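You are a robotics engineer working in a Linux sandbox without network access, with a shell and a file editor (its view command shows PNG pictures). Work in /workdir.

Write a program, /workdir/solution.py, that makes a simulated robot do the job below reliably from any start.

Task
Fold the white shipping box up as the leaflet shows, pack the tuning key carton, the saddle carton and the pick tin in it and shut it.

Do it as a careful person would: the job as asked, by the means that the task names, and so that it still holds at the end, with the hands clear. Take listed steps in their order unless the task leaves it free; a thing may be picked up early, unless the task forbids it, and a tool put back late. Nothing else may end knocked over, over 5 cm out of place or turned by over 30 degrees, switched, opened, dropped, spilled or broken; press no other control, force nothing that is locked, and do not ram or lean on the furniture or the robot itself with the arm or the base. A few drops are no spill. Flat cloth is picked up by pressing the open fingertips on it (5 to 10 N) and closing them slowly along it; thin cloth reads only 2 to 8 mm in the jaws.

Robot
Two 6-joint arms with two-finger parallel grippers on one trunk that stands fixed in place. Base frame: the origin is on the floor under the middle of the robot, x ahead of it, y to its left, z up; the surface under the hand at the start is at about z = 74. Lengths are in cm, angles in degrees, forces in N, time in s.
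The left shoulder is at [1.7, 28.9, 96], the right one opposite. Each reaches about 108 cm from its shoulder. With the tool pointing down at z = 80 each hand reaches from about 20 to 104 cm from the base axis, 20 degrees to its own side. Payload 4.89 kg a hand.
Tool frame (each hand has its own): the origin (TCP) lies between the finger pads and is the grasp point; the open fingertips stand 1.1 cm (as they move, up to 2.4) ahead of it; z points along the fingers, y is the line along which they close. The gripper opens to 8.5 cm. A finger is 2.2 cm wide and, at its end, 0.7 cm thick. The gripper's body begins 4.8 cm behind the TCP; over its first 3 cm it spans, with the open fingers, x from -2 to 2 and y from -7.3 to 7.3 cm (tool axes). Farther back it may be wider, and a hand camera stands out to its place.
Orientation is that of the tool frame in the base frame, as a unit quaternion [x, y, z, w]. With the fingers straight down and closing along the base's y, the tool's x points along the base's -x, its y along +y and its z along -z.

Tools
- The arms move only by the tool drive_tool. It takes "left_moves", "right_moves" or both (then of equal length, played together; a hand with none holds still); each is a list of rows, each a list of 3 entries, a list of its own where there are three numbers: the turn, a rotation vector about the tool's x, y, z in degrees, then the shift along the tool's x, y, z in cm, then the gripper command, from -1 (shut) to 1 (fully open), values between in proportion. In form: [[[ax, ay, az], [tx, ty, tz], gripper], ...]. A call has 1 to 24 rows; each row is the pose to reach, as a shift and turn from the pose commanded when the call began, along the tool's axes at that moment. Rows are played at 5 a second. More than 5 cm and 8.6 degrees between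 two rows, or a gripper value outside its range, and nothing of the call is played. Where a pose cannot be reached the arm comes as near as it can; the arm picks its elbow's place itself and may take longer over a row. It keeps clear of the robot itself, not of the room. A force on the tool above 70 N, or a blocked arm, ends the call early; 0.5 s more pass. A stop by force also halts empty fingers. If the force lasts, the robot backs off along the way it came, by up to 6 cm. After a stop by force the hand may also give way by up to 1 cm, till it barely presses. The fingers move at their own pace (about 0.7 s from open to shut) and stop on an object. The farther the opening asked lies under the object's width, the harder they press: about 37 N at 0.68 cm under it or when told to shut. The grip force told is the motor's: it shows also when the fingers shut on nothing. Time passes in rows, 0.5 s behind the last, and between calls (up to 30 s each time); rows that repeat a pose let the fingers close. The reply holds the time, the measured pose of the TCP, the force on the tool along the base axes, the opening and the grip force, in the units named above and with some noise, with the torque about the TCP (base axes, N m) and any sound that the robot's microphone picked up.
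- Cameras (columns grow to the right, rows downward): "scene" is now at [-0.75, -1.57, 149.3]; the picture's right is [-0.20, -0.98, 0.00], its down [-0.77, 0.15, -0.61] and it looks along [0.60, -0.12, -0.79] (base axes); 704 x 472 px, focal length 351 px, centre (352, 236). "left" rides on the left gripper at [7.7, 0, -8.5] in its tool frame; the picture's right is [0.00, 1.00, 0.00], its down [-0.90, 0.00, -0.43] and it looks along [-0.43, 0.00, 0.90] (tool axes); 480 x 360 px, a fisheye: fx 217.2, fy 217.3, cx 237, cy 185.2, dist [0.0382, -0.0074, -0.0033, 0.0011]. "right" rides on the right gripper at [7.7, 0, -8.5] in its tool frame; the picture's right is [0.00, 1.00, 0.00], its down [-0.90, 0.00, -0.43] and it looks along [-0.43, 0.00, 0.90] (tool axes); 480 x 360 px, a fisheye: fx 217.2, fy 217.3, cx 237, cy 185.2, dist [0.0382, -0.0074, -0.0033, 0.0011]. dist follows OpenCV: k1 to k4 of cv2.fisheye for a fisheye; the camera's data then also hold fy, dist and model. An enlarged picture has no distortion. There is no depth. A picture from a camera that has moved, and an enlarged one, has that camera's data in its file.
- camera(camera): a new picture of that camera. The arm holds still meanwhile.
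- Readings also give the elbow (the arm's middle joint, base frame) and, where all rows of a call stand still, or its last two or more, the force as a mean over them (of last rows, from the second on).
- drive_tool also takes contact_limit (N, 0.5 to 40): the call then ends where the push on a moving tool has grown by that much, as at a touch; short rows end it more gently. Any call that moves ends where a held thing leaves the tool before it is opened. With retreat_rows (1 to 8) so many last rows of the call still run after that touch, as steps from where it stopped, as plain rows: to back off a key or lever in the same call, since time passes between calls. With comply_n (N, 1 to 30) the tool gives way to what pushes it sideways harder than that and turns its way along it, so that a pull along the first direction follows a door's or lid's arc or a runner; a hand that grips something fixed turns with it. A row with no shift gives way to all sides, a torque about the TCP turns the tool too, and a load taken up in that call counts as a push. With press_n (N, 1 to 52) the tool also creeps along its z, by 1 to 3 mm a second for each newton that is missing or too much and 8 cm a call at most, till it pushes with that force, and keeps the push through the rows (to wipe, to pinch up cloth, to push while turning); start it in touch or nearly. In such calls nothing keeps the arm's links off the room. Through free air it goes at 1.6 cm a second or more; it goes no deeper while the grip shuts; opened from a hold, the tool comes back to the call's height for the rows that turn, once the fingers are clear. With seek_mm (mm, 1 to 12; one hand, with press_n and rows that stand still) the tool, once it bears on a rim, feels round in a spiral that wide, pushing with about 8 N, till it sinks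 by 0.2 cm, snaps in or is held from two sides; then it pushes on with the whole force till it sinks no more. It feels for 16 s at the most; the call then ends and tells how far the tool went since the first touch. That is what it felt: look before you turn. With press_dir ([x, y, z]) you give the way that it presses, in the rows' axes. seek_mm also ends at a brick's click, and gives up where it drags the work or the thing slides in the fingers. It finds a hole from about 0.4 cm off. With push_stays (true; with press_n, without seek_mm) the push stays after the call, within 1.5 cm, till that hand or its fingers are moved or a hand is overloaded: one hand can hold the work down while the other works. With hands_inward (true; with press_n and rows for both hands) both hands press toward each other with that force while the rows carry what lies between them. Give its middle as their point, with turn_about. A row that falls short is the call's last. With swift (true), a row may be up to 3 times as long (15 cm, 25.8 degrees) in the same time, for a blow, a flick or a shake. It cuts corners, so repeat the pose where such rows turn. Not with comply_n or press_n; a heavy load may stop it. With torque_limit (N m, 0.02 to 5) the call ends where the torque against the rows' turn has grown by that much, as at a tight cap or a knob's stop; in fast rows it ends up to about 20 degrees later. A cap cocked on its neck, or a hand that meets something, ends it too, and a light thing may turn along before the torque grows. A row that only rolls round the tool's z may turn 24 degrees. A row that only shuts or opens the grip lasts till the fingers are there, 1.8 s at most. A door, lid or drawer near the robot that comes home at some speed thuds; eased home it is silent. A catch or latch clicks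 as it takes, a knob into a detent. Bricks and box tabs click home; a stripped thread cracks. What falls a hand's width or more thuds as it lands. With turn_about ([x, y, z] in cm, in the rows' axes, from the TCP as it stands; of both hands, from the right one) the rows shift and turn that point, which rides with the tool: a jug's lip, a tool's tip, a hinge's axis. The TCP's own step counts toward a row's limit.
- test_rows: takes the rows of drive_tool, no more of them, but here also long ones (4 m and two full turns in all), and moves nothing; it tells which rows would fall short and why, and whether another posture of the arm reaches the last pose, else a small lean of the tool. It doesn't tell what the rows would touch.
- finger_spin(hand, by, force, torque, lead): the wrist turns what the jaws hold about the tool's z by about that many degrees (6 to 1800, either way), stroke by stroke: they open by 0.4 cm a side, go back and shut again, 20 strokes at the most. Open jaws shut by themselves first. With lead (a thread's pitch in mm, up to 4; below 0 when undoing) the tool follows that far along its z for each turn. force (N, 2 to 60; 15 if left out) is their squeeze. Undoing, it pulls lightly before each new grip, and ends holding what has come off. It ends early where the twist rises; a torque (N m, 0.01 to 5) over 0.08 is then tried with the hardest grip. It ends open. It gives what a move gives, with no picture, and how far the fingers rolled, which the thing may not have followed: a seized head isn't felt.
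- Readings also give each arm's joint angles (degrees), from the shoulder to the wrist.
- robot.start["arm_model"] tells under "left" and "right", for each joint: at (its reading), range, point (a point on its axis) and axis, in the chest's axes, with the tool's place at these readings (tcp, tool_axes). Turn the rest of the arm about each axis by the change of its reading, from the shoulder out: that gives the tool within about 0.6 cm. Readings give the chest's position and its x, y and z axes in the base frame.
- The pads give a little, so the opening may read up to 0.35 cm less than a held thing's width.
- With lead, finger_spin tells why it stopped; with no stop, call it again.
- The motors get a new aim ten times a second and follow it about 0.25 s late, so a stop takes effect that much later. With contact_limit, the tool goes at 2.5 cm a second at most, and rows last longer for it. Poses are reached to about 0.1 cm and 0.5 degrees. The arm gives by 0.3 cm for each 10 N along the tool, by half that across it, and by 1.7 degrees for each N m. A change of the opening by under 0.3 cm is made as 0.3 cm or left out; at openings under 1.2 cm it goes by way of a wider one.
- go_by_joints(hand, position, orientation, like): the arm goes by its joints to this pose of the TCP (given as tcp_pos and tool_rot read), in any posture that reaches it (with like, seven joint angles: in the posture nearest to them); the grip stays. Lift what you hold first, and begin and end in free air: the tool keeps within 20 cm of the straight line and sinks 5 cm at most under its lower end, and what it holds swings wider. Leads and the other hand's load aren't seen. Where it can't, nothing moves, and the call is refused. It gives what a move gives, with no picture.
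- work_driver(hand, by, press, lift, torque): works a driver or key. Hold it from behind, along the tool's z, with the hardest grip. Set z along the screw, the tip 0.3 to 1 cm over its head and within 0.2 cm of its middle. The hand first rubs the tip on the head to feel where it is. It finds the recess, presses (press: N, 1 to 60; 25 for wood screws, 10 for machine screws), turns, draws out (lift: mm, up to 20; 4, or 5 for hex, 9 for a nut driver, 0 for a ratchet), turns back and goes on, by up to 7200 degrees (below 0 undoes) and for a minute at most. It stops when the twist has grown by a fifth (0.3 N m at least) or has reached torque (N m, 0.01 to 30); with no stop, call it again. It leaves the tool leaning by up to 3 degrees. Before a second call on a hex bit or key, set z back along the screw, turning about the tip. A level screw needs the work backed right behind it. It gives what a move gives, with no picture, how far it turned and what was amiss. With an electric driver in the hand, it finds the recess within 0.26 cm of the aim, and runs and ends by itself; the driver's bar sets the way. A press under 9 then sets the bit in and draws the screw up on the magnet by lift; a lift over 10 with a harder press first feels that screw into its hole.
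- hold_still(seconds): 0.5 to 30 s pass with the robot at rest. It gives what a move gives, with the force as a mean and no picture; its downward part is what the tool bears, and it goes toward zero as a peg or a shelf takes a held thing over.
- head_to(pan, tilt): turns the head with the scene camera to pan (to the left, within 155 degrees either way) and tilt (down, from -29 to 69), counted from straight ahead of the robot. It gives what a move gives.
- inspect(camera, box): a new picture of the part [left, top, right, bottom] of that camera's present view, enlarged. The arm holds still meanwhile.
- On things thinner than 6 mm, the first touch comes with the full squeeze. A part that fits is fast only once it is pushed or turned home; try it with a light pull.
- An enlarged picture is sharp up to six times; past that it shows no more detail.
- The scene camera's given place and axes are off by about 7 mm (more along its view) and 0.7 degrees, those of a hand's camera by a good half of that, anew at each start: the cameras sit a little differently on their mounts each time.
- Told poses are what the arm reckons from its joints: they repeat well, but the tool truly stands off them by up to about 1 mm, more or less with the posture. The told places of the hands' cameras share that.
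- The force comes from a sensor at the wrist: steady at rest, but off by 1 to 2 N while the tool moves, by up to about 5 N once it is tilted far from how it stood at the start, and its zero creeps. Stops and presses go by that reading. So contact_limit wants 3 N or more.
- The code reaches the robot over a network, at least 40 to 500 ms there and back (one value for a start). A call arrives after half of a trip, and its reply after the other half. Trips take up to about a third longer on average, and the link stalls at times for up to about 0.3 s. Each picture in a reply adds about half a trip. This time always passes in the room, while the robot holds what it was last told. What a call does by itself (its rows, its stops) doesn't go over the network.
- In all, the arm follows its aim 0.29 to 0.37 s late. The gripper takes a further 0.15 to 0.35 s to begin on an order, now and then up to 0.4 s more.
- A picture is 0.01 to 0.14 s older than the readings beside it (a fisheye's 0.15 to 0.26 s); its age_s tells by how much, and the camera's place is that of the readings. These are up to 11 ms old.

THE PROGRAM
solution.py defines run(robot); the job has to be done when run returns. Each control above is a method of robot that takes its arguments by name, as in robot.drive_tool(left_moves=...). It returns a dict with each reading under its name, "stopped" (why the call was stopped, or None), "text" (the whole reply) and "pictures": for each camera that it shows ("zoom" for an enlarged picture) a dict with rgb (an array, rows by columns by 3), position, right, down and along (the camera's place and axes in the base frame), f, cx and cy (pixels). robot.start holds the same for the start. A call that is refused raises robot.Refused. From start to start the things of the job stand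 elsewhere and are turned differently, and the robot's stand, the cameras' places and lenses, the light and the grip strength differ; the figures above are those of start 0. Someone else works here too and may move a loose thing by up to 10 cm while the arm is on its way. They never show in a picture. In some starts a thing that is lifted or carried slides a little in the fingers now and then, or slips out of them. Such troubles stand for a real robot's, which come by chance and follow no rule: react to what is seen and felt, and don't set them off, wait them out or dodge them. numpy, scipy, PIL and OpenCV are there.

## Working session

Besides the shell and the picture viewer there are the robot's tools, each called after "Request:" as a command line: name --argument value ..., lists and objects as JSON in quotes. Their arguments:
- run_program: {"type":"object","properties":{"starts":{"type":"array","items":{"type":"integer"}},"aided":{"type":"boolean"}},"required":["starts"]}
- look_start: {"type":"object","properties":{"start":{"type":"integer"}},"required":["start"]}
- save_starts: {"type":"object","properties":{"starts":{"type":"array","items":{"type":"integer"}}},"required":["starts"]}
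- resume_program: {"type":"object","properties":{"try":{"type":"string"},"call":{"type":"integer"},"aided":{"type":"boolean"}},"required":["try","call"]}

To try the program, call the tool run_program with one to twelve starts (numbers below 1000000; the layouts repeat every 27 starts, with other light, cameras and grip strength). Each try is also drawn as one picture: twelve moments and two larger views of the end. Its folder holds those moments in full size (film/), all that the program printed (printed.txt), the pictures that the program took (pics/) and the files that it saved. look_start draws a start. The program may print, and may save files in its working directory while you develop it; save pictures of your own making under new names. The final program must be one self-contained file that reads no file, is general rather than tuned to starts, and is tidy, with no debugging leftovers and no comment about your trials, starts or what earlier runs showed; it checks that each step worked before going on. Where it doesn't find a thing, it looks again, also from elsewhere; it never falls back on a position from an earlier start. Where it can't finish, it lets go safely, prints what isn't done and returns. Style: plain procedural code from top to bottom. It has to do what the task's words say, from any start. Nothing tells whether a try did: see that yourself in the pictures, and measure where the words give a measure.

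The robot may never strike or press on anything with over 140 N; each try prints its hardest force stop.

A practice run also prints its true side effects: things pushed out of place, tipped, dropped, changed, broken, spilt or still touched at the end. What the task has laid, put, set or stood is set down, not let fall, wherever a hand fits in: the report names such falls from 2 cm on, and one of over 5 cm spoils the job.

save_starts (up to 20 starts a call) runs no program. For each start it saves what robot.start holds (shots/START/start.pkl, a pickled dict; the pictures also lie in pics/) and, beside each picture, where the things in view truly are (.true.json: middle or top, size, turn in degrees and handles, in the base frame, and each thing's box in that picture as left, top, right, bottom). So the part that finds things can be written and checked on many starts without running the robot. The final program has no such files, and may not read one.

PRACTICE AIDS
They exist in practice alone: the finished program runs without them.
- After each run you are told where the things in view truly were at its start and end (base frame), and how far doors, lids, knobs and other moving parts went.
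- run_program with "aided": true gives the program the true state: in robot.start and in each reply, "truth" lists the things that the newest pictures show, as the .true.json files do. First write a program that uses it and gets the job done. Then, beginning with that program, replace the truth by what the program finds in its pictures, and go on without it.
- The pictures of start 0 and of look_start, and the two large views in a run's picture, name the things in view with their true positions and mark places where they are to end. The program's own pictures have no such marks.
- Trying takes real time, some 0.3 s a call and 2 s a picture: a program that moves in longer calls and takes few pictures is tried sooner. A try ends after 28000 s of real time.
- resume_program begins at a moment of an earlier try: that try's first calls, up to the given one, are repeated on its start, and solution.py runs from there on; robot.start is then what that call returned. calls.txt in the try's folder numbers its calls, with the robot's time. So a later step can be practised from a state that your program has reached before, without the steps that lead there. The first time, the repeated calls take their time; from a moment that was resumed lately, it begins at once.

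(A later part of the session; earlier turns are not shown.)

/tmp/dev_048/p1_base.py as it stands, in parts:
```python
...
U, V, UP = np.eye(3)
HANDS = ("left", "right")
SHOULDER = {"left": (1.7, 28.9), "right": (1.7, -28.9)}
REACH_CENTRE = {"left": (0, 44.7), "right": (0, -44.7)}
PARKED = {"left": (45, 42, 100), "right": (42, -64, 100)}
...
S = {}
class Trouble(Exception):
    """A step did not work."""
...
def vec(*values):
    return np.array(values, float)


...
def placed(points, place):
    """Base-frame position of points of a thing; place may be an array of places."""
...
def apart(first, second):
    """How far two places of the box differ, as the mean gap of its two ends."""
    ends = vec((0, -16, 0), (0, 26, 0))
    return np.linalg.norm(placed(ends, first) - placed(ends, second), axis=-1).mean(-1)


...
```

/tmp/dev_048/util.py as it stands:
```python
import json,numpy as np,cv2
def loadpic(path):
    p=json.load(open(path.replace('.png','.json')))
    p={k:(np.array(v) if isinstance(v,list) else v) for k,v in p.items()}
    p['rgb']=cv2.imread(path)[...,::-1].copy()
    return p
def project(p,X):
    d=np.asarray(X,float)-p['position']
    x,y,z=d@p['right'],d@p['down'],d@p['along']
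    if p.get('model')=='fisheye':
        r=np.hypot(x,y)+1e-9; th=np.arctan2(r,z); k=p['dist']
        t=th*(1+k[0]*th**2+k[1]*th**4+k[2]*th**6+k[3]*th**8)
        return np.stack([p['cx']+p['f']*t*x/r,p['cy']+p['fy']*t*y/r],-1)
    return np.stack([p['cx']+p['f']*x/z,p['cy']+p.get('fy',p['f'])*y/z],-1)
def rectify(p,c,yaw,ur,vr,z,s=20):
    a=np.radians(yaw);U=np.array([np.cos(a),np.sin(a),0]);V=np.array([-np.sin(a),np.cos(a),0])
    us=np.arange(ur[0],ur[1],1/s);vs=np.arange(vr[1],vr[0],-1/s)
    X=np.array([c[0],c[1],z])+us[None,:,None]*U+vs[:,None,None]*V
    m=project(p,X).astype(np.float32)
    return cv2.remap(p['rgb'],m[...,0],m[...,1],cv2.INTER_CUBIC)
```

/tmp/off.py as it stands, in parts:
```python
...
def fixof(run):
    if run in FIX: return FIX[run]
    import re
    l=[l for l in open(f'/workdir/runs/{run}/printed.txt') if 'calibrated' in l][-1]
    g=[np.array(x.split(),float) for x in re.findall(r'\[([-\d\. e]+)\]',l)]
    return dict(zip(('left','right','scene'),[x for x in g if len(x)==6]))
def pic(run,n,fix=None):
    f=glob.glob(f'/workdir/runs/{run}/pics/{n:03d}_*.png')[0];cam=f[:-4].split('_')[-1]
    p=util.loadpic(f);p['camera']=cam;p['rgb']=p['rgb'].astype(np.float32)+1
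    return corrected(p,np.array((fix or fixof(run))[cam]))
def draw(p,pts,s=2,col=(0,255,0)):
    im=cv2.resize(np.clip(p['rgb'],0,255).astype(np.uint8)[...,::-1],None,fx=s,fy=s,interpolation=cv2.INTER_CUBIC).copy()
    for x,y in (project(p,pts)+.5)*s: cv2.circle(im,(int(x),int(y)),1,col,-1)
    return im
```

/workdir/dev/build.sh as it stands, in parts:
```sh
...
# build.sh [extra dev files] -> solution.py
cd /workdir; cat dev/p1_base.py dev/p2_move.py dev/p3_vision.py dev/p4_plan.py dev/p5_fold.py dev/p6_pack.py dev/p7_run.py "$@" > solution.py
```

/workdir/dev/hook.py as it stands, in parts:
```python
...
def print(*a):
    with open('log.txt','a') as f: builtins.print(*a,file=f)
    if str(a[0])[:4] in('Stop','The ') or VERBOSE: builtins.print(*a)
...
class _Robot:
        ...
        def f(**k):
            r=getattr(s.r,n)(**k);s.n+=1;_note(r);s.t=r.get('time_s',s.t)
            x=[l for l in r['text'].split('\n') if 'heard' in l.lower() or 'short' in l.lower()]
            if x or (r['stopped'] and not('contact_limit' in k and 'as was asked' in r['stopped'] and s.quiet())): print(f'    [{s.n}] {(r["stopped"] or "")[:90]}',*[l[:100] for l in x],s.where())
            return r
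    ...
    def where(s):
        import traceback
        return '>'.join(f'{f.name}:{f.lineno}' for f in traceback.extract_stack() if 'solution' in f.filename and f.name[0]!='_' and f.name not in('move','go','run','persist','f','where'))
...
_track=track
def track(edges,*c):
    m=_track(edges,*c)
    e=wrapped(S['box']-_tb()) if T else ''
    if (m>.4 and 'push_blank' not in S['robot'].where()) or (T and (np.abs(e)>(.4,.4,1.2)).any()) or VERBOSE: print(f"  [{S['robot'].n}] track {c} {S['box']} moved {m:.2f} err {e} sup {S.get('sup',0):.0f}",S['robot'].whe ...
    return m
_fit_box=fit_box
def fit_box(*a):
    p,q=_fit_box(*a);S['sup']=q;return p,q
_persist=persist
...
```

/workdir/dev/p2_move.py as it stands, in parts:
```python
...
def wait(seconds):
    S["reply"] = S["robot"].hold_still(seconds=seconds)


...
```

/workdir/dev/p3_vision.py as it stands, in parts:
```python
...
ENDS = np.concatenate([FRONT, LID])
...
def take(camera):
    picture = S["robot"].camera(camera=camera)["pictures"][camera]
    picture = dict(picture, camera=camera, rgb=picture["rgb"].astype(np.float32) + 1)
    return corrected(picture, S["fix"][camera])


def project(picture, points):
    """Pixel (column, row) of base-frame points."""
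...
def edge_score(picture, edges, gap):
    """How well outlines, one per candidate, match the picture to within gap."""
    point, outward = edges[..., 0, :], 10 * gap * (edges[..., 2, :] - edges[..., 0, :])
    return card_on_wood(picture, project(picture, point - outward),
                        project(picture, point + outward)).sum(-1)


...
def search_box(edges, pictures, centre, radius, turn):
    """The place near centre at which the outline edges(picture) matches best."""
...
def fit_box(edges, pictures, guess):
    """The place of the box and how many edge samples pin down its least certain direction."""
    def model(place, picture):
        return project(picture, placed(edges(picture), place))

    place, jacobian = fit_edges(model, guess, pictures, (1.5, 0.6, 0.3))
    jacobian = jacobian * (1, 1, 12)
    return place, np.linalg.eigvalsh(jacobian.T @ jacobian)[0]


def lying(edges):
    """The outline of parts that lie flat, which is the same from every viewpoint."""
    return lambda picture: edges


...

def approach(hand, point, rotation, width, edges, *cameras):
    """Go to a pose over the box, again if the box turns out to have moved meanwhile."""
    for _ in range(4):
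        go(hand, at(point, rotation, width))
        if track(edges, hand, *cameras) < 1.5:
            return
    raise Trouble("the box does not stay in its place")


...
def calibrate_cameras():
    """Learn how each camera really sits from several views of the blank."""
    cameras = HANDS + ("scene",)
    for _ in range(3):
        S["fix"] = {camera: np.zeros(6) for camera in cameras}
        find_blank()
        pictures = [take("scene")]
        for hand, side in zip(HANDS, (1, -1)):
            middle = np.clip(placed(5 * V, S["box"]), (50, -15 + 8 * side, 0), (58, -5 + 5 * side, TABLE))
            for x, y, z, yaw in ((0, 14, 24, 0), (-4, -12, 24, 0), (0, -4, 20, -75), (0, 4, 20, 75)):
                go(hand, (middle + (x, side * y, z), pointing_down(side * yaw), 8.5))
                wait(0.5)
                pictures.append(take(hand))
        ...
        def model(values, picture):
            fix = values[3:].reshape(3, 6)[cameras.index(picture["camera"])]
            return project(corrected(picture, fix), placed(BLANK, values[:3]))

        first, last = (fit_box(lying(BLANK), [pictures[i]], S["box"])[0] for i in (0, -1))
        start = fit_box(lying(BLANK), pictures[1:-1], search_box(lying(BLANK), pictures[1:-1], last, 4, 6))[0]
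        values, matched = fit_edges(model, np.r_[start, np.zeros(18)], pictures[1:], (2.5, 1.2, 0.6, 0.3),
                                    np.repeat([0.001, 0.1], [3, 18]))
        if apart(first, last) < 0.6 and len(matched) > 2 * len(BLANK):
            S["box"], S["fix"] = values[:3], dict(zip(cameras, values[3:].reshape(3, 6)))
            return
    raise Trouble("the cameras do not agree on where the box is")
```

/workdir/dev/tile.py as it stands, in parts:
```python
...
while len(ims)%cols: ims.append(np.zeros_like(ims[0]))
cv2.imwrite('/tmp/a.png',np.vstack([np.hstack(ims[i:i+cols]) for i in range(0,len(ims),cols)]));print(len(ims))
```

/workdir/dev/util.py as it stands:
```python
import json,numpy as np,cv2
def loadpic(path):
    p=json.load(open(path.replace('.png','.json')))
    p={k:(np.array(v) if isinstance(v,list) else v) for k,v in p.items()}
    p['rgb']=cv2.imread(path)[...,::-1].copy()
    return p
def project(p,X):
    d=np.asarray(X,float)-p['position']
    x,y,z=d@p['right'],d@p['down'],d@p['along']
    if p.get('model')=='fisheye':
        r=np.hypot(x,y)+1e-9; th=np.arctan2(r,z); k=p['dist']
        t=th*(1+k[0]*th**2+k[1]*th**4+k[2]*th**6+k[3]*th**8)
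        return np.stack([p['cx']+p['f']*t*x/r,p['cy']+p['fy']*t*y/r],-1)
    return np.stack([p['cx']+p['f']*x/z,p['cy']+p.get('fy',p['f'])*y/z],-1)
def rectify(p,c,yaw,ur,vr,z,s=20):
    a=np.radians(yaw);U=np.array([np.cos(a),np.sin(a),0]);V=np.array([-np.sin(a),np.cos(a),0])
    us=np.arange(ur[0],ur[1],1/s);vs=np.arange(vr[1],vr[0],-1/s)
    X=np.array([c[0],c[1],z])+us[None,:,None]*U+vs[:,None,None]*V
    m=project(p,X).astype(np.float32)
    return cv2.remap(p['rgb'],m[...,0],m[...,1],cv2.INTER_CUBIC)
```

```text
truly, at the start (base frame, cm): white shipping box middle [70.9, -10.8, 74.1], turned 165.0 degrees; tuning key carton middle [67.7, 15.6, 75.2], turned 166.0 degrees; white shipping box inside top [70.8, -11.0, 74.3], turned 165.0 degrees; saddle carton middle [84.6, 12.3, 75.0], turned -126.0 degrees; pick tin middle [93.8, 15.2, 74.9], turned 73.0 degrees; white shipping box lid middle [65.7, -30.3, 74.1], turned to 0.0 degrees (shut 90.0, open 0.0); white shipping box back wall middle [68.2, -20.8, 74.1], turned to -0.0 degrees (shut 90.0, open 0.0); folded yellow t-shirt middle [70.2, 35.6, 77.1], turned -89.0 degrees; white shipping box left lid wing middle [75.0, -33.1, 74.1], turned to 0.0 degrees (shut 90.0, open 0.0); white shipping box right lid wing middle [56.2, -28.1, 74.1], turned to 0.0 degrees (shut 90.0, open 0.0); white shipping box left back ear middle [78.7, -23.5, 74.1], turned to 0.0 degrees (shut 90.0, open 0.0); white shipping box lid flap middle [63.3, -39.3, 74.1], turned to 0.0 degrees (shut 90.0, open 0.0); white shipping box right back ear middle [57.8, -18.0, 74.1], turned to 0.0 degrees (shut 90.0, open 0.0); folded yellow t-shirt middle [70.5, 36.0, 75.0], turned -91.0 degrees; black power plug middle [69.4, -45.8, 74.6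], turned -90.0 degrees; white shipping box left side middle [81.3, -13.6, 74.1], turned to -0.0 degrees (shut 90.0, open 0.0)
truly, at the end (base frame, cm): white shipping box lid middle [53.8, -17.5, 79.5], turned to 92.1 degrees (shut 90.0, open 0.0); white shipping box right lid wing middle [46.1, -16.9, 77.5], turned to 89.4 degrees (shut 90.0, open 0.0); white shipping box wall top middle [54.0, -9.4, 79.5], turned to 84.8 degrees (shut 90.0, open 0.0); white shipping box right side middle [45.7, -16.6, 76.8], turned to 90.0 degrees (shut 90.0, open 0.0); white shipping box lid flap middle [54.0, -10.3, 77.3], turned to 87.5 degrees (shut 90.0, open 0.0); white shipping box inner wall middle [54.0, -9.8, 76.9], turned to 94.4 degrees (shut 90.0, open 0.0); white shipping box back wall middle [53.6, -24.5, 76.8], turned to 87.6 degrees (shut 90.0, open 0.0); white shipping box front wall middle [54.0, -9.1, 76.8], turned to 89.5 degrees (shut 90.0, open 0.0); white shipping box left lid wing middle [61.5, -17.4, 77.5], turned to 88.9 degrees (shut 90.0, open 0.0); white shipping box left side middle [62.0, -17.0, 76.8], turned to 90.0 degrees (shut 90.0, open 0.0); black power plug middle [69.5, -63.0, 74.6], turned -90.0 degrees; black power plug middle [69.5, -59.4, 74.6], turned -90.0 degrees; black power plug middle [69.4, -56.2, 74.6], turned -90.0 degrees; black power plug middle [69.4, -52.6, 74.6], turned -90.0 degrees; black power plug middle [69.4, -49.4, 74.6], turned -90.0 degrees; black power plug middle [69.4, -45.8, 74.6], turned -90.0 degrees
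truly, parts that move: white shipping box lid turns from 90 (shut) to 0 (open) degrees: 0 at the start, -1.5 to 92.1 on the way, 92.1 at the end; white shipping box back wall turns from 90 (shut) to 0 (open) degrees: -0 at the start, -0 to 90.5 on the way, 87.6 at the end; white shipping box left lid wing turns from 90 (shut) to 0 (open) degrees: 0 at the start, 0 to 150.2 on the way, 88.9 at the end; white shipping box right lid wing turns from 90 (shut) to 0 (open) degrees: 0 at the start, 0 to 151.2 on the way, 89.4 at the end; white shipping box left back ear turns from 90 (shut) to 0 (open) degrees: 0 at the start, -48.7 to 147 on the way, 89.5 at the end; white shipping box lid flap turns from 90 (shut) to 0 (open) degrees: 0 at the start, -27.2 to 99 on the way, 87.5 at the end; white shipping box right back ear turns from 90 (shut) to 0 (open) degrees: 0 at the start, -47 to 147.1 on the way, 89.5 at the end; white shipping box left side turns from 90 (shut) to 0 (open) degrees: -0 at the start, -0 to 151.9 on the way, 90 at the end
The box is folded, packed and shut.

start 43: the program ran to its end; ended at 893 s after 478 calls; force stops 0; side effects: none; picture: runs/052_start43/film.png
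truly, at the start (base frame, cm): white shipping box middle [56.7, -10.7, 74.1], turned 111.0 degrees; tuning key carton middle [54.4, 9.2, 75.2], turned -51.0 degrees; white shipping box inside top [56.5, -10.7, 74.3], turned 111.0 degrees; saddle carton middle [92.9, 11.3, 75.0], turned 166.0 degrees; pick tin middle [75.5, 8.6, 74.9], turned 102.0 degrees; white shipping box left side middle [60.5, -20.8, 74.1], turned to -0.0 degrees (shut 90.0, open 0.0); folded yellow t-shirt middle [65.2, 30.5, 77.1], turned -89.0 degrees; white shipping box left back ear middle [50.9, -24.4, 74.1], turned to 0.0 degrees (shut 90.0, open 0.0); white shipping box left front ear middle [70.1, -17.2, 74.1], turned to -0.0 degrees (shut 90.0, open 0.0); folded yellow t-shirt middle [65.5, 30.9, 75.0], turned -91.0 degrees; white shipping box back wall middle [47.0, -14.3, 74.1], turned to -0.0 degrees (shut 90.0, open 0.0); white shipping box front wall middle [66.3, -7.0, 74.1], turned to -0.0 degrees (shut 90.0, open 0.0); white shipping box left lid wing middle [41.0, -27.0, 74.1], turned to 0.0 degrees (shut 90.0, open 0.0); white shipping box wall top middle [69.1, -6.0, 74.1], turned to -0.0 degrees (shut 90.0, open 0.0); white shipping box lid middle [37.8, -17.8, 74.1], turned to 0.0 degrees (shut 90.0, open 0.0); white shipping box inner wall middle [71.9, -4.9, 74.1], turned to -0.0 degrees (shut 90.0, open 0.0)
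truly, at the end (base frame, cm): white shipping box lid middle [54.0, -17.7, 79.5], turned to 92.1 degrees (shut 90.0, open 0.0); white shipping box right lid wing middle [46.2, -17.1, 77.5], turned to 88.5 degrees (shut 90.0, open 0.0); white shipping box wall top middle [54.2, -9.6, 79.5], turned to 85.3 degrees (shut 90.0, open 0.0); white shipping box right side middle [45.8, -16.7, 76.8], turned to 90.4 degrees (shut 90.0, open 0.0); white shipping box lid flap middle [54.2, -10.4, 77.3], turned to 87.6 degrees (shut 90.0, open 0.0); white shipping box inner wall middle [54.2, -10.0, 76.9], turned to 93.9 degrees (shut 90.0, open 0.0); white shipping box front wall middle [54.2, -9.3, 76.8], turned to 89.5 degrees (shut 90.0, open 0.0); white shipping box back wall middle [53.7, -24.7, 76.8], turned to 87.6 degrees (shut 90.0, open 0.0); white shipping box left side middle [62.1, -17.2, 76.8], turned to 89.9 degrees (shut 90.0, open 0.0); black power plug middle [64.4, -64.4, 74.6], turned -90.0 degrees; black power plug middle [64.4, -61.2, 74.6], turned -90.0 degrees; black power plug middle [64.4, -68.0, 74.6], turned -90.0 degrees; black power plug middle [64.4, -57.6, 74.6], turned -90.0 degrees; black power plug middle [64.4, -54.4, 74.6], turned -90.0 degrees; black power plug middle [64.4, -50.8, 74.6], turned -90.0 degrees; black power lead middle [74.9, -66.2, 74.3]
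truly, parts that move: white shipping box left side turns from 90 (shut) to 0 (open) degrees: -0 at the start, -0 to 151.7 on the way, 89.9 at the end; white shipping box left back ear turns from 90 (shut) to 0 (open) degrees: 0 at the start, -47.9 to 146.6 on the way, 89.5 at the end; white shipping box left front ear turns from 90 (shut) to 0 (open) degrees: -0 at the start, -48 to 144.8 on the way, 89.6 at the end; white shipping box back wall turns from 90 (shut) to 0 (open) degrees: -0 at the start, -0 to 90.5 on the way, 87.6 at the end; white shipping box front wall turns from 90 (shut) to 0 (open) degrees: -0 at the start, -0 to 90.5 on the way, 89.5 at the end; white shipping box left lid wing turns from 90 (shut) to 0 (open) degrees: 0 at the start, 0 to 150.1 on the way, 88.8 at the end; white shipping box wall top turns from 90 (shut) to 0 (open) degrees: -0 at the start, -0 to 98 on the way, 85.3 at the end; white shipping box lid turns from 90 (shut) to 0 (open) degrees: 0 at the start, -3.8 to 92.1 on the way, 92.1 at the end
The box is folded, packed and shut.
```

```bash
cd /workdir; cp solution.py /tmp/sol_052.py; cp -r dev /tmp/dev_052; cat runs/052_start37/log.txt | cut -c1-330; tail -16 runs/052_start37/calls.txt | tr '\n' ';'; ls runs/052_start37/pics | grep png | tail -8; cat dev/dry2.py; cat dev/dry.py | head -90
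```

```text
[33] calibrated [ 48.96  -8.93 130.23]  [ 0.3   0.08  0.41 -0.12 -0.21 -0.16] [ 0.02  0.16  0.29  0.15 -0.33 -0.11] [-0.13  0.55 -0.56 -0.39 -0.54 -0.52]
  [50] push [-13.45  -3.     0.  ] 13: [ 48.96  -8.93 130.23] -> [ 42.48  -2.72 147.02] model [ 40.46  -1.77 149.56] m=-3.5
  [66] push [ 13.28   9.3  180.  ] 11: [ 42.48  -2.72 147.02] -> [ 50.83  -7.13 155.41] model [ 50.73  -7.24 155.61] m=-1.0
  [82] push [ 10.4  -13.33  90.  ] 8: [ 50.83  -7.13 155.41] -> [ 48.69 -10.39 165.39] model [ 48.17 -11.28 167.29] m=1.1
[92] t=142 holding the flat box down: True  
  [114] track ('left', 'right') [ 60.32   1.34 148.07] moved 17.05 err  sup 10 ['fold_side:729']
[114] t=183 folding a side wall(1,): True 9.98 
    [116] stopped in row 7 (left hand): the force on the tool passed its limit at 104 N (the reading fold_tray:1383>fold_sides:754
Stopped: stopped in row 7 (left hand): the force on the tool passed its limit at 104 N (the readings are from after the stop) (hand on the other arm); the commanded pose is now the measured one. Not done: fold the tray, fold the lid, pack the items, shut the box.
    [118]  left hand out of reach, approached as far as the arm can: row 6 (row 6: the arm would meet the other let_go:1409>rise:193
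The left hand could not be lifted clear: the left hand cannot get to where it is needed.
105 163.5 s camera;106 163.6 s camera;107 163.7 s camera;108 169.4 s drive_tool;109 178.0 s hold_still;110 180.2 s drive_tool;111 181.5 s drive_tool;112 182.6 s hold_still;113 182.7 s camera;114 182.8 s camera;115 184.5 s drive_tool;116 186.5 s drive_tool;117 188.2 s drive_tool;118 190.1 s drive_tool;119 194.0 s drive_tool;120 195.0 s drive_tool;109_left.png
110_right.png
124_left.png
125_left.png
126_right.png
127_scene.png
134_left.png
135_right.png
"""dry2.py stage x y yaw ... : kinematic dry run of the tidy program with perception stubbed"""
import sys,numpy as np
sys.path.insert(0,'/workdir');sys.path.insert(0,'/workdir/dev')
import solution as s,dry
dry.Dry.where=lambda self:'>'.join(f'{f.name}:{f.lineno}' for f in __import__('traceback').extract_stack() if 'solution' in f.filename and f.name not in('move','go','run','persist'))
def persist(what,step,*a): step(*a)
s.persist=persist;s.track=lambda *a:0;s.card_pinched=lambda h:True;s.take=lambda c:None;s.room=lambda k,p:np.full(p.shape[:-1],9.)
_r=s.reading
s.reading=lambda h,n:1. if n=='width' else _r(h,n)
s.Trouble=type('T',(Exception,),{})
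_hf=s.hold_floor
def setup(box):
    d=dry.Dry(box);s.S.clear();s.S.update(robot=d,reply=d.start,box=np.array(box,float))
    for h in s.HANDS: s.S[h]=(*s.measured(h),8.5)
    s.move({h:[(s.vec(*s.PARKED[h]),s.pointing_down(0),8.5)] for h in s.HANDS});return d
def report(d,tag,lim=2):
    bad=[(k,a,b) for k,(a,b) in d.worst.items() if not(k[0]=='arms' and a>lim)]
    print(tag,f't={d.t:.0f} calls={d.n}');seen=set()
    for k,a,b in sorted(bad,key=lambda r:r[1]):
        key=(k[0],tuple(x.split(':')[0] for x in k[1].split('>')))
        if key not in seen: seen.add(key);print(f'   {k[0]} {a:.1f} {b} @{k[1]}')
if __name__=='__main__':
    v=[float(x) for x in sys.argv[2:]]
    for box in zip(v[0::3],v[1::3],v[2::3]):
        d=setup(box)
        try: exec(sys.argv[1],vars(s))
        except s.Trouble as e: print('TROUBLE',e,d.where())
        report(d,box)
import sys,pickle,numpy as np
from scipy.spatial.transform import Rotation as Rot
ST=pickle.load(open('/workdir/shots/0/start.pkl','rb'))
J=[0,1,3,4,5,6]
def rv(a,t):
    K=np.array([[0,-a[2],a[1]],[a[2],0,-a[0]],[-a[1],a[0],0]]);return np.eye(3)+np.sin(t)*K+(1-np.cos(t))*K@K
class Arm:
    def __init__(s,h):
        m=ST['arm_model'][h];s.q0=np.radians(np.array(m['at'])[J]);s.q=s.q0.copy();s.rng=np.radians(np.array(m['range'])[J])
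        s.pt=np.array(m['point'])[J]+[0,0,96];s.ax=np.array(m['axis'])[J];s.ax/=np.linalg.norm(s.ax,axis=1)[:,None]
        s.tcp=np.array(m['tcp'])+[0,0,96];s.R0=Rot.from_matrix(np.array(m['tool_axes']).T).as_matrix();s.w=8.5
    def fk(s,q):
        R=np.eye(3);t=np.zeros(3);P=[];A=[]
        for i in range(6):
            P.append(R@s.pt[i]+t);A.append(R@s.ax[i]);r=rv(s.ax[i],q[i]-s.q0[i]);t=t+R@(s.pt[i]-r@s.pt[i]);R=R@r
        return R@s.tcp+t,R@s.R0,np.array(P),np.array(A)
    def ik(s,p,Rt,q=None):
        q=(s.q if q is None else q).copy()
        for it in range(60):
            x,R,P,A=s.fk(q);e=np.r_[p-x,20*Rot.from_matrix(Rt@R.T).as_rotvec()]
            if e@e<1e-4: break
            Jm=np.vstack([np.cross(A,x-P).T,20*A.T]);d=np.linalg.solve(Jm.T@Jm+.5*np.eye(6),Jm.T@e);q=np.clip(q+d*min(1,.3/np.abs(d).max()),s.rng[:,0],s.rng[:,1])
        return q,np.sqrt(e@e)
    def balls(s):
        x,R,P,A=s.fk(s.q);o=[];names=[]
        def seg(n,a,b,r,k):
            for t in np.linspace(0,1,k): o.append(np.r_[a+(b-a)*t,r]);names.append(n)
        d=(P[3]-P[2]);seg('fore',P[2],P[3],4.3,12);u=(P[4]-P[3])/12.7;seg('w1',P[3]-u*2,P[4],4.2,6)
        w=x-R[:,2]*24.2;v=(w-P[4])/10;seg('w2',P[4]-v*2,w,4.2,5);seg('w3',w-R[:,2]*2,x-R[:,2]*11,4.2,7)
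        hw=s.w/2;tl=np.sqrt(5.75**2-(hw-.57)**2)-3.3
        T=lambda a,b,c:x+R@np.array([a,b,c])
        for g in(-1,1):
            for xx in(-.6,.6): seg('pad',T(xx,g*(hw+.3),tl-.45),T(xx,g*(hw+.3),tl-4),.5,6)
            seg('fol',T(0,g*(hw+.8),tl-4.6),T(0,g*(hw+2.2),tl-5.3),1.1,2)
            k=(5.69+.55*hw/4.25,-6.5-2.5*hw/4.25);seg('knu',T(0,g*(hw+2.2),tl-5.3),T(0,g*(k[0]-.3),k[1]),1.,5)
            for xx in(-1.1,1.1): seg('link',T(xx,g*(hw+.7),tl-4.5),T(xx,g*1.3,-7.7),.9,5)
        seg('cam',T(7.9,0,-9.6),T(8.3,0,-10.6),2.0,2);seg('stalk',T(3,0,-11.5),T(7,0,-11),.8,4)
        return np.array(o),names
class Refused(Exception): pass
class Dry:
    Refused=Refused
    def __init__(s,box,quiet=False):
        s.a={h:Arm(h) for h in('left','right')};s.t=0;s.box=box;s.n=0;s.start=s.rep();s.start['pictures']=ST['pictures'];s.worst={};s.log=[]
    def rep(s,stopped=None):
        r=dict(stopped=stopped,text='',time_s=s.t,truth=[dict(name='white shipping box',centre=[s.box[0],s.box[1],74.1],yaw=s.box[2],tilt=0)])
        for h,a in s.a.items():
            x,R,_,_=a.fk(a.q);r[h+'_tcp_pos']=x;r[h+'_tool_rot']=Rot.from_matrix(R).as_quat();r[h+'_contact_force']=[0,0,0];r[h+'_width']=a.w;r[h+'_gripper_force']=0
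            r[h+'_joint angles']=np.insert(np.degrees(a.q),2,0);r[h+'_wrist_torque']=[0,0,0]
        return r
    def where(s):
        import traceback
        return '>'.join(f'{f.name}:{f.lineno}' for f in traceback.extract_stack() if 'solution' in f.filename and f.name not in('move','go','run'))
    def note(s,kind,val,txt):
        k=(kind,s.where())
        if k not in s.worst or val<s.worst[k][0]: s.worst[k]=(val,txt)
    def drive_tool(s,left_moves=None,right_moves=None,**kw):
        M={h:m for h,m in(('left',left_moves),('right',right_moves)) if m};T0={h:s.a[h].fk(s.a[h].q)[:2] for h in M};s.t+=.8;s.n+=1
        for i in range(len(next(iter(M.values())))):
            s.t+=.2
            for h in M:
                r,t,g=M[h][i];a=s.a[h];p=T0[h][0]+T0[h][1]@t;R=T0[h][1]@Rot.from_rotvec(np.radians(r)).as_matrix()
                a.q,e=a.ik(p,R);a.w=(g+1)*4.25;q=np.degrees(a.q)
                if e>.1: s.note('IK '+h,-e,f'{np.round(q)} at {np.round(p)}')
                m=np.degrees(np.minimum(a.q-a.rng[:,0],a.rng[:,1]-a.q));m[4]=min(m[4],abs(q[4])-5,175-abs(q[4]))
                if m.min()<8: s.note('lim '+h,m.min(),f'{np.round(q)}')
            (A,na),(B,nb)=s.a['left'].balls(),s.a['right'].balls()
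            d=np.linalg.norm(A[:,None,:3]-B[None,:,:3],axis=2)-A[:,None,3]-B[None,:,3];k=np.unravel_index(d.argmin(),d.shape)
            if d[k]<2: s.note('arms',d[k],f'L {na[k[0]]} R {nb[k[1]]}')
            for h,X,n in(('left',A,na),('right',B,nb)):
                z=X[:,2]-X[:,3]-74;z[np.array(n)=='pad']=9;k=z.argmin()
                if z[k]<1: s.note('table '+h,z[k],n[k])
                if 'contact_limit' in kw and h in M and (X[:,2]-X[:,3]).min()<73.98: return s.rep('touch')
        return s.rep()
    def hold_still(s,seconds): s.t+=seconds;return s.rep()
    def camera(s,camera,box=None):
        r=s.rep();r['pictures']={camera:ST['pictures'][camera]};return r
    inspect=camera
    def head_to(s,**k): return s.rep()
if __name__=='__main__':
    import io,contextlib
    sys.path.insert(0,'/workdir');import solution
    v=[float(x) for x in sys.argv[1:]]
    for box in zip(v[0::3],v[1::3],v[2::3]):
        d=Dry(box);solution.S.clear();solution.DRY=True
        with contextlib.redirect_stdout(io.StringIO()): solution.run(d)
        print(box,f't={d.t:.0f} calls={d.n}')
        for k,(a,b) in d.worst.items(): print(f'   {k[0]} {a:.1f} {b} @{k[1]}')
```

View /workdir/runs/052_start37/film.png

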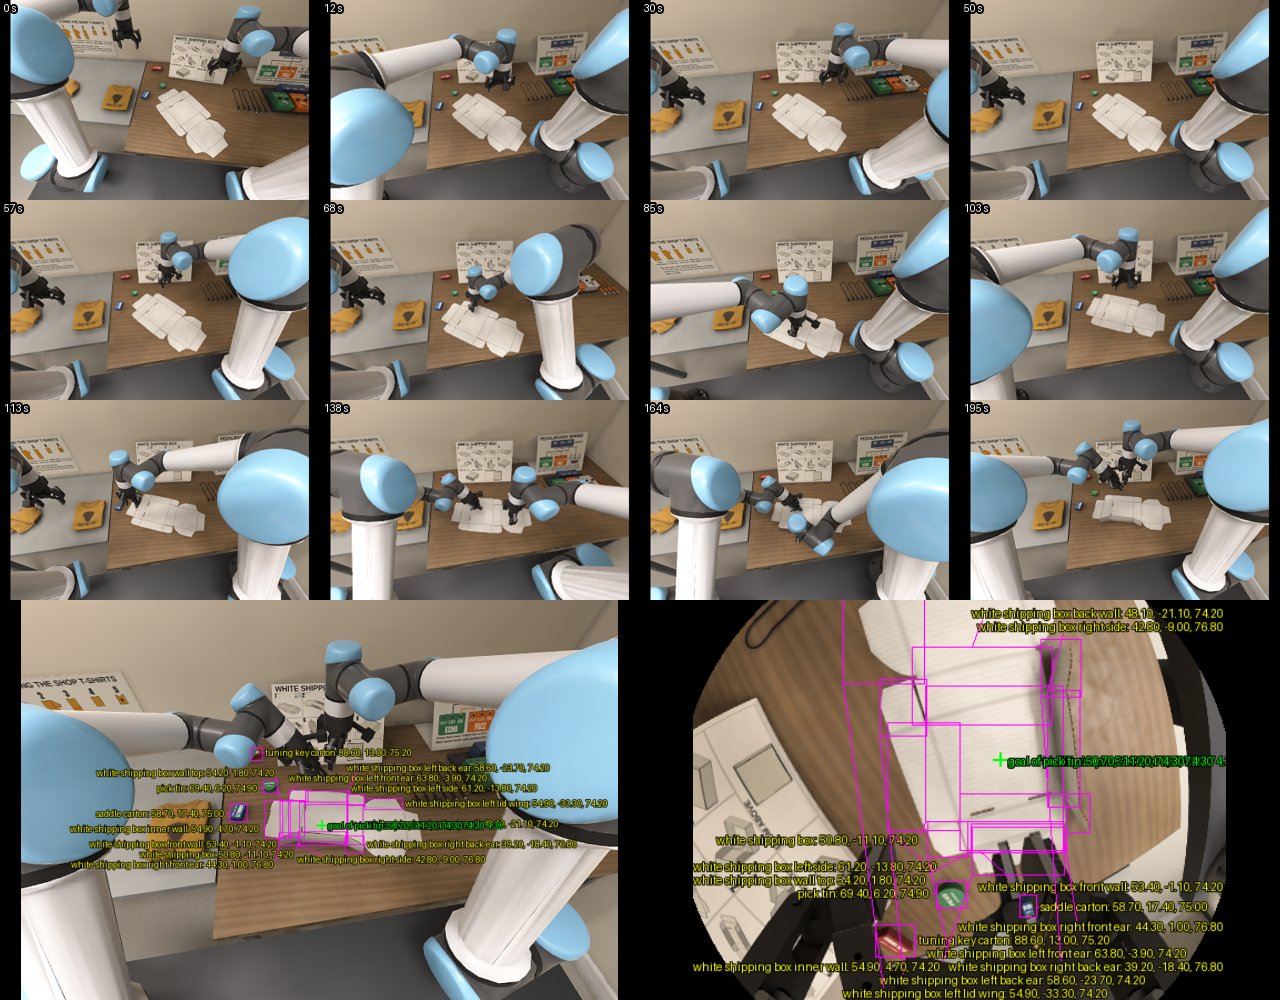

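```bash
cd /workdir; cat > /tmp/t.py <<'E'
exec(open('/tmp/off.py').read().replace('printed.txt','log.txt'))
run='052_start37';S['box']=vec(48.69,-10.39,165.39)
ps=[pic(run,134),pic(run,135)];E=lying(ENDS)
print(fit_box(E,ps,S['box']));o=search_box(E,ps,S['box'],12,30);f=fit_box(E,ps,o);print(o,f)
for pl in (S['box'],f[0],vec(50.8,-11.1,165)): print(pl,[edge_score(p,placed(ENDS,pl),.5) for p in ps],len(ENDS))
ims=[]
for p in ps:
    im=draw(p,placed(ENDS[:,0],S['box']),1.6)
    for x,y in (project(p,placed(ENDS[:,0],f[0]))+.5)*1.6: cv2.circle(im,(int(x),int(y)),1,(0,0,255),-1)
    ims.append(im)
cv2.imwrite('/tmp/a.png',np.hstack(ims))
E
python3 /tmp/t.py; grep -h "track" runs/052_*/log.txt | cut -c1-150; grep -h "track" runs/051_*/printed.txt | cut -c1-170
```

```text
(array([ 49.29, -10.51, 165.97]), np.float64(0.8152462957479193))
[ 49.49 -10.39 165.39] (array([ 49.3 , -10.51, 165.96]), np.float64(0.8159529250085967))
[ 48.69 -10.39 165.39] [np.float32(1.1478235), np.float32(13.995627)] 152
[ 49.3  -10.51 165.96] [np.float32(44.0), np.float32(37.464554)] 152
[ 50.8 -11.1 165. ] [np.float32(0.11352773), np.float32(9.978003)] 152
  [115] track ('left', 'right') [ 57.86 -25.17 174.52] moved 0.47 err  sup 38 ['fold_side:729']
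  [114] track ('left', 'right') [ 60.32   1.34 148.07] moved 17.05 err  sup 10 ['fold_side:729']
  [106] track ('left',) [ 61.09 -14.38 173.58] moved 0.42 err  sup 45 ['fold_side:722']
  [240] track ('left', 'right') [ 61.29 -14.73 175.33] moved 0.46 err  sup 39 ['approach:440']
  [265] track ('left', 'scene') [ 54.3  -16.74 190.81] moved 0.49 err  sup 9 ['fold_lid:1007']
  [99] track ('left',) [ 58.91 -18.48 154.79] moved 0.42 err  sup 46 ['approach:440']
  [105] track ('left', 'right') [ 59.06 -18.11 154.68] moved 0.40 err  sup 29 ['hold_floor:673']
  [120] track ('left',) [ 59.4  -18.25 155.21] moved 0.41 err  sup 59 ['fold_side:722']
  [274] track ('left', 'scene') [ 54.23 -16.52 191.73] moved 0.53 err  sup 29 ['fold_lid:1007']
  [427] track ('left', 'scene') [ 53.9  -17.41 179.07] moved 0.42 err  sup 35 ['put_in_box:1232']
  [132] track ('left', 'right') [ 54.56 -18.03 164.08] moved 0.41 err [ 0.06 -0.03  0.08] sup 45 ['fold_side:724']
  [107] track ('left',) [ 59.47 -23.43 160.15] moved 0.44 err [-0.03 -0.03  0.15] sup 51 ['fold_side:717']
```

View /tmp/a.png

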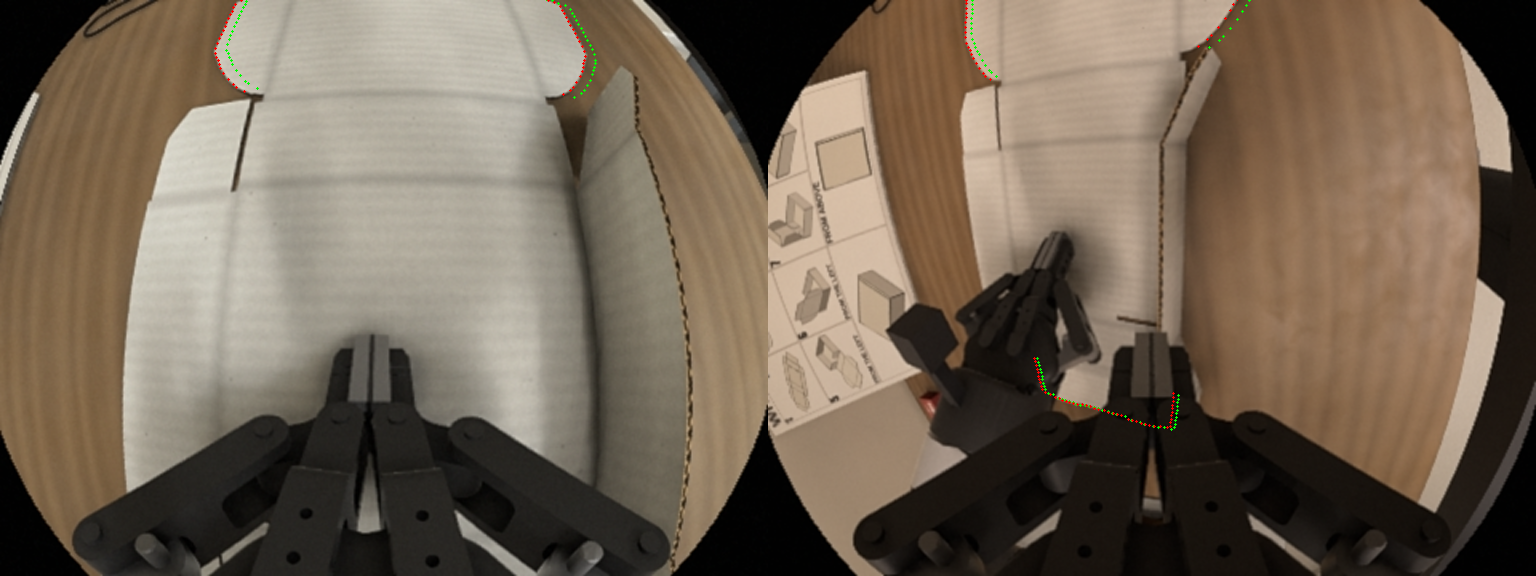

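```bash
cd /workdir; python3 - <<'E'
def sub(f,a,b):
    s=open(f).read();assert s.count(a)==1,(f,a,s.count(a));open(f,'w').write(s.replace(a,b))
f='dev/p3_vision.py'
sub(f,'''    """The place of the box and how many edge samples pin down its least certain direction."""''',
'''    """The place of the box, how many edge samples match it, and how many pin down its least certain direction."""''')
sub(f,'return place, np.linalg.eigvalsh(jacobian.T @ jacobian)[0]','return place, len(jacobian), np.linalg.eigvalsh(jacobian.T @ jacobian)[0]')
s=open(f).read();a=s.index('def track(');b=s.index('def approach(')
s=s[:a]+'''def locate(edges, cameras):
    """Fit the box to new pictures where it was, or wherever nearby it matches clearly better."""
    pictures = [take(camera) for camera in cameras]
    stayed = fit_box(edges, pictures, S["box"])
    elsewhere = fit_box(edges, pictures, search_box(edges, pictures, S["box"], 12, 30))
    return elsewhere if elsewhere[1] > 1.25 * stayed[1] else stayed


def track(edges, *cameras):
    """Update the place of the box and give how far it had moved. All cameras check a vague or surprising result."""
    wait(0.5)
    place, matched, support = locate(edges, cameras)
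    if support < 8 or apart(place, S["box"]) > 2:
        place, matched, support = locate(edges, CAMERAS)
    moved = apart(place, S["box"])
    if matched < 20 + 4 * min(moved, 5) or (support < 8 and moved > 1):
        raise Trouble("the box is not to be seen")
    S["box"] = place
    return moved


'''+s[b:]
s=s.replace('''    cameras = HANDS + ("scene",)
''','').replace('for camera in cameras}','for camera in CAMERAS}').replace('cameras.index(','CAMERAS.index(').replace('zip(cameras,','zip(CAMERAS,')
open(f,'w').write(s)
sub('dev/p1_base.py','HANDS = ("left", "right")\n','HANDS = ("left", "right")\nCAMERAS = HANDS + ("scene",)\n')
sub('dev/hook.py',"p,q=_fit_box(*a);S['sup']=q;return p,q","r=_fit_box(*a);S['sup']=r[2];S.setdefault('fits',[]).append(f'{apart(r[0],S[\"box\"]):.1f}/{r[1]}/{r[2]:.0f}');return r")
sub('dev/hook.py',"    m=_track(edges,*c)\n","""    S['fits']=[]
    try: m=_track(edges,*c)
    finally: print(f"TRACK [{S['robot'].n}]",S['robot'].where().split('>')[-2].split(':')[0],*S['fits'])
""")
E
grep -n "cameras\|CAMERAS" dev/p3_vision.py; cat > /tmp/t.py <<'E'
exec(open('/tmp/off.py').read().replace('printed.txt','log.txt'))
run='052_start37';E=lying(ENDS)
for prior in (vec(48.69,-10.39,165.39),vec(49.3,-10.5,165.9),vec(49.1,-10.4,165.6),vec(49.2,-10.6,166.1),vec(49.4,-10.5,165.7)):
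  for ns in ((134,135),(124,),(125,126,127)):
    S['box']=prior;ps=[pic(run,n) for n in ns]
    print(ns,fit_box(E,ps,S['box']),fit_box(E,ps,search_box(E,ps,S['box'],12,30)))
S['box']=prior;ps=[pic(run,134),pic(run,135)];print(fit_box(E,ps,vec(60.32,1.34,148.07)))
E
python3 /tmp/t.py | sed 's/array//g;s/np.float64//g'
```

```text
172:def locate(edges, cameras):
174:    pictures = [take(camera) for camera in cameras]
180:def track(edges, *cameras):
181:    """Update the place of the box and give how far it had moved. All cameras check a vague or surprising result."""
183:    place, matched, support = locate(edges, cameras)
185:        place, matched, support = locate(edges, CAMERAS)
193:def approach(hand, point, rotation, width, edges, *cameras):
197:        if track(edges, hand, *cameras) < 1.5:
214:def calibrate_cameras():
217:        S["fix"] = {camera: np.zeros(6) for camera in CAMERAS}
230:            fix = values[3:].reshape(3, 6)[CAMERAS.index(picture["camera"])]
238:            S["box"], S["fix"] = values[:3], dict(zip(CAMERAS, values[3:].reshape(3, 6)))
240:    raise Trouble("the cameras do not agree on where the box is")
(134, 135) (([ 49.29, -10.51, 165.97]), 82, (0.8152462957479193)) (([ 49.3 , -10.51, 165.96]), 82, (0.8159529250085967))
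(124,) (([ 49.05, -10.48, 165.51]), 46, (0.538473687773396)) (([ 49.15, -10.5 , 165.26]), 46, (0.5431866250703624))
(125, 126, 127) (([ 48.99, -10.44, 165.69]), 158, (55.319424686880524)) (([ 48.99, -10.44, 165.69]), 158, (55.31953453940971))
(134, 135) (([ 49.28, -10.51, 165.99]), 81, (0.8090079936490213)) (([ 62.06,   1.01, 143.46]), 26, (1.051881225659724))
(124,) (([ 49.04, -10.48, 165.54]), 46, (0.5378308319671251)) (([ 49.26, -10.54, 164.97]), 46, (0.5500401097610117))
(125, 126, 127) (([ 48.98, -10.44, 165.69]), 158, (55.31917224663571)) (([ 48.98, -10.44, 165.69]), 158, (55.31809081269159))
(134, 135) (([ 49.29, -10.51, 165.97]), 82, (0.8144537954046219)) (([ 61.9 ,   1.04, 143.86]), 29, (1.0813531725040437))
(124,) (([ 49.05, -10.48, 165.52]), 46, (0.538325747650871)) (([ 49.05, -10.48, 165.5 ]), 46, (0.5382905225705036))
(125, 126, 127) (([ 48.99, -10.44, 165.69]), 158, (55.31795165682078)) (([ 48.99, -10.44, 165.69]), 158, (55.31795165682078))
(134, 135) (([ 49.28, -10.51, 166.  ]), 81, (0.8084066999993242)) (([ 60.33,   1.34, 148.05]), 31, (9.725607035349556))
(124,) (([ 49.02, -10.47, 165.6 ]), 45, (0.40484304619194195)) (([ 48.85, -10.44, 166.04]), 44, (0.24767588938454527))
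(125, 126, 127) (([ 48.98, -10.44, 165.69]), 158, (55.31788476549489)) (([ 48.98, -10.44, 165.69]), 158, (55.3181883452323))
(134, 135) (([ 49.29, -10.51, 165.98]), 81, (0.8091210316496728)) (([ 62.2 ,   0.98, 143.19]), 24, (0.7227957461476086))
(124,) (([ 49.05, -10.48, 165.51]), 46, (0.5383353648761916)) (([ 48.97, -10.46, 165.73]), 44, (0.24770063030898926))
(125, 126, 127) (([ 48.98, -10.44, 165.69]), 158, (55.31902685979428)) (([ 48.99, -10.44, 165.69]), 158, (55.31907949681163))
(([ 60.31,   1.34, 148.03]), 32, (9.705249069347119))
```

```bash
cd /workdir; for s in 28 30 32 36 39 40 41 42 43; do echo "== $s: pushes $(grep -c ' push ' runs/052_start$s/log.txt) $(grep ' push ' runs/052_start$s/log.txt | tail -1 | grep -o 'm=.*') ears $(grep 'ear(' runs/052_start$s/log.txt | awk '{printf "%s ",$NF}')"; grep -h "False\|drag\|fetch\|stopped\|left None\|short\|reach" runs/052_start$s/log.txt | grep -v "fold_front:8[0-9]*$" | sed 's/the force on the tool changed by as much as was asked; the c[a-z ]*/touch /' | cut -c1-150; done
```

```text
== 28: pushes 4 m=2.0 ears 0.99 0.93 0.51 1.46 
    [189] stopped in row 4 (left hand): the held thing left the tool; the commanded pose is now the  fold_tray:1384>fold_ears:784>lift_off:246
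  [326] fetch [78.63 15.78 -3.21] -> [66.    8.   -5.36]
== 30: pushes 4 m=2.3 ears 0.97 0.57 0.71 0.96 
  [325] fetch [ 92.15   7.64 -12.27] -> [ 83.     6.   -15.38]
    [464] stopped in row 12 (right hand): the force on the tool changed by as much as was asked; the shut_box:1396>shut_lid:1498>shut_lid:1349>tuck_fl
== 32: pushes 4 m=2.7 ears 0.97 0.51 1.14 1.75 
  [408] fetch [77.52 16.83 59.94] -> [ 69.   21.  150.1]
== 36: pushes 3 m=2.2 ears 1.05 1.1 1.47 0.3 1.38 
[199] t=353 folding a front ear('left', 1, -1): False 0.3 
    [237] stopped in row 3 (right hand): the held thing left the tool; the commanded pose is now the fold_lid:999>lift_off:246
  [317] fetch [88.99  0.34 -4.78] -> [78.   -3.   -4.87]
== 39: pushes 3 m=1.4 ears 0.57 1.57 1.12 1.02 
    [434] stopped in row 3 (right hand): the held thing left the tool; the commanded pose is now the shut_box:1396>shut_lid:1498>shut_lid:1349>tuck_fl
== 40: pushes 2 m=2.0 ears 2.0 1.27 1.27 1.22 
== 41: pushes 3 m=2.3 ears 0.75 0.94 1.24 0.97 
    [175] stopped in row 4 (left hand): the held thing left the tool; the commanded pose is now the  fold_tray:1384>fold_ears:784>lift_off:246
  [394] fetch [ 93.16  15.45 106.18] -> [ 84.    13.   105.37]
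    [453] stopped in row 3 (right hand): the held thing left the tool; the commanded pose is now the shut_box:1396>shut_lid:1498>shut_lid:1349>tuck_fl
== 42: pushes 3 m=2.2 ears 1.53 1.18 1.48 1.64 
    [174] stopped in row 4 (left hand): the held thing left the tool; the commanded pose is now the  fold_tray:1384>fold_ears:784>lift_off:246
    [234] stopped in row 3 (right hand): the held thing left the tool; the commanded pose is now the fold_lid:999>lift_off:246
  [314] fetch [93.89 15.25 -1.63] -> [81.   3.  -1.4]
== 43: pushes 4 m=2.4 ears 1.24 1.05 0.66 1.23 
  [405] fetch [92.95 11.49 74.98] -> [ 83.   12.  165.7]
```

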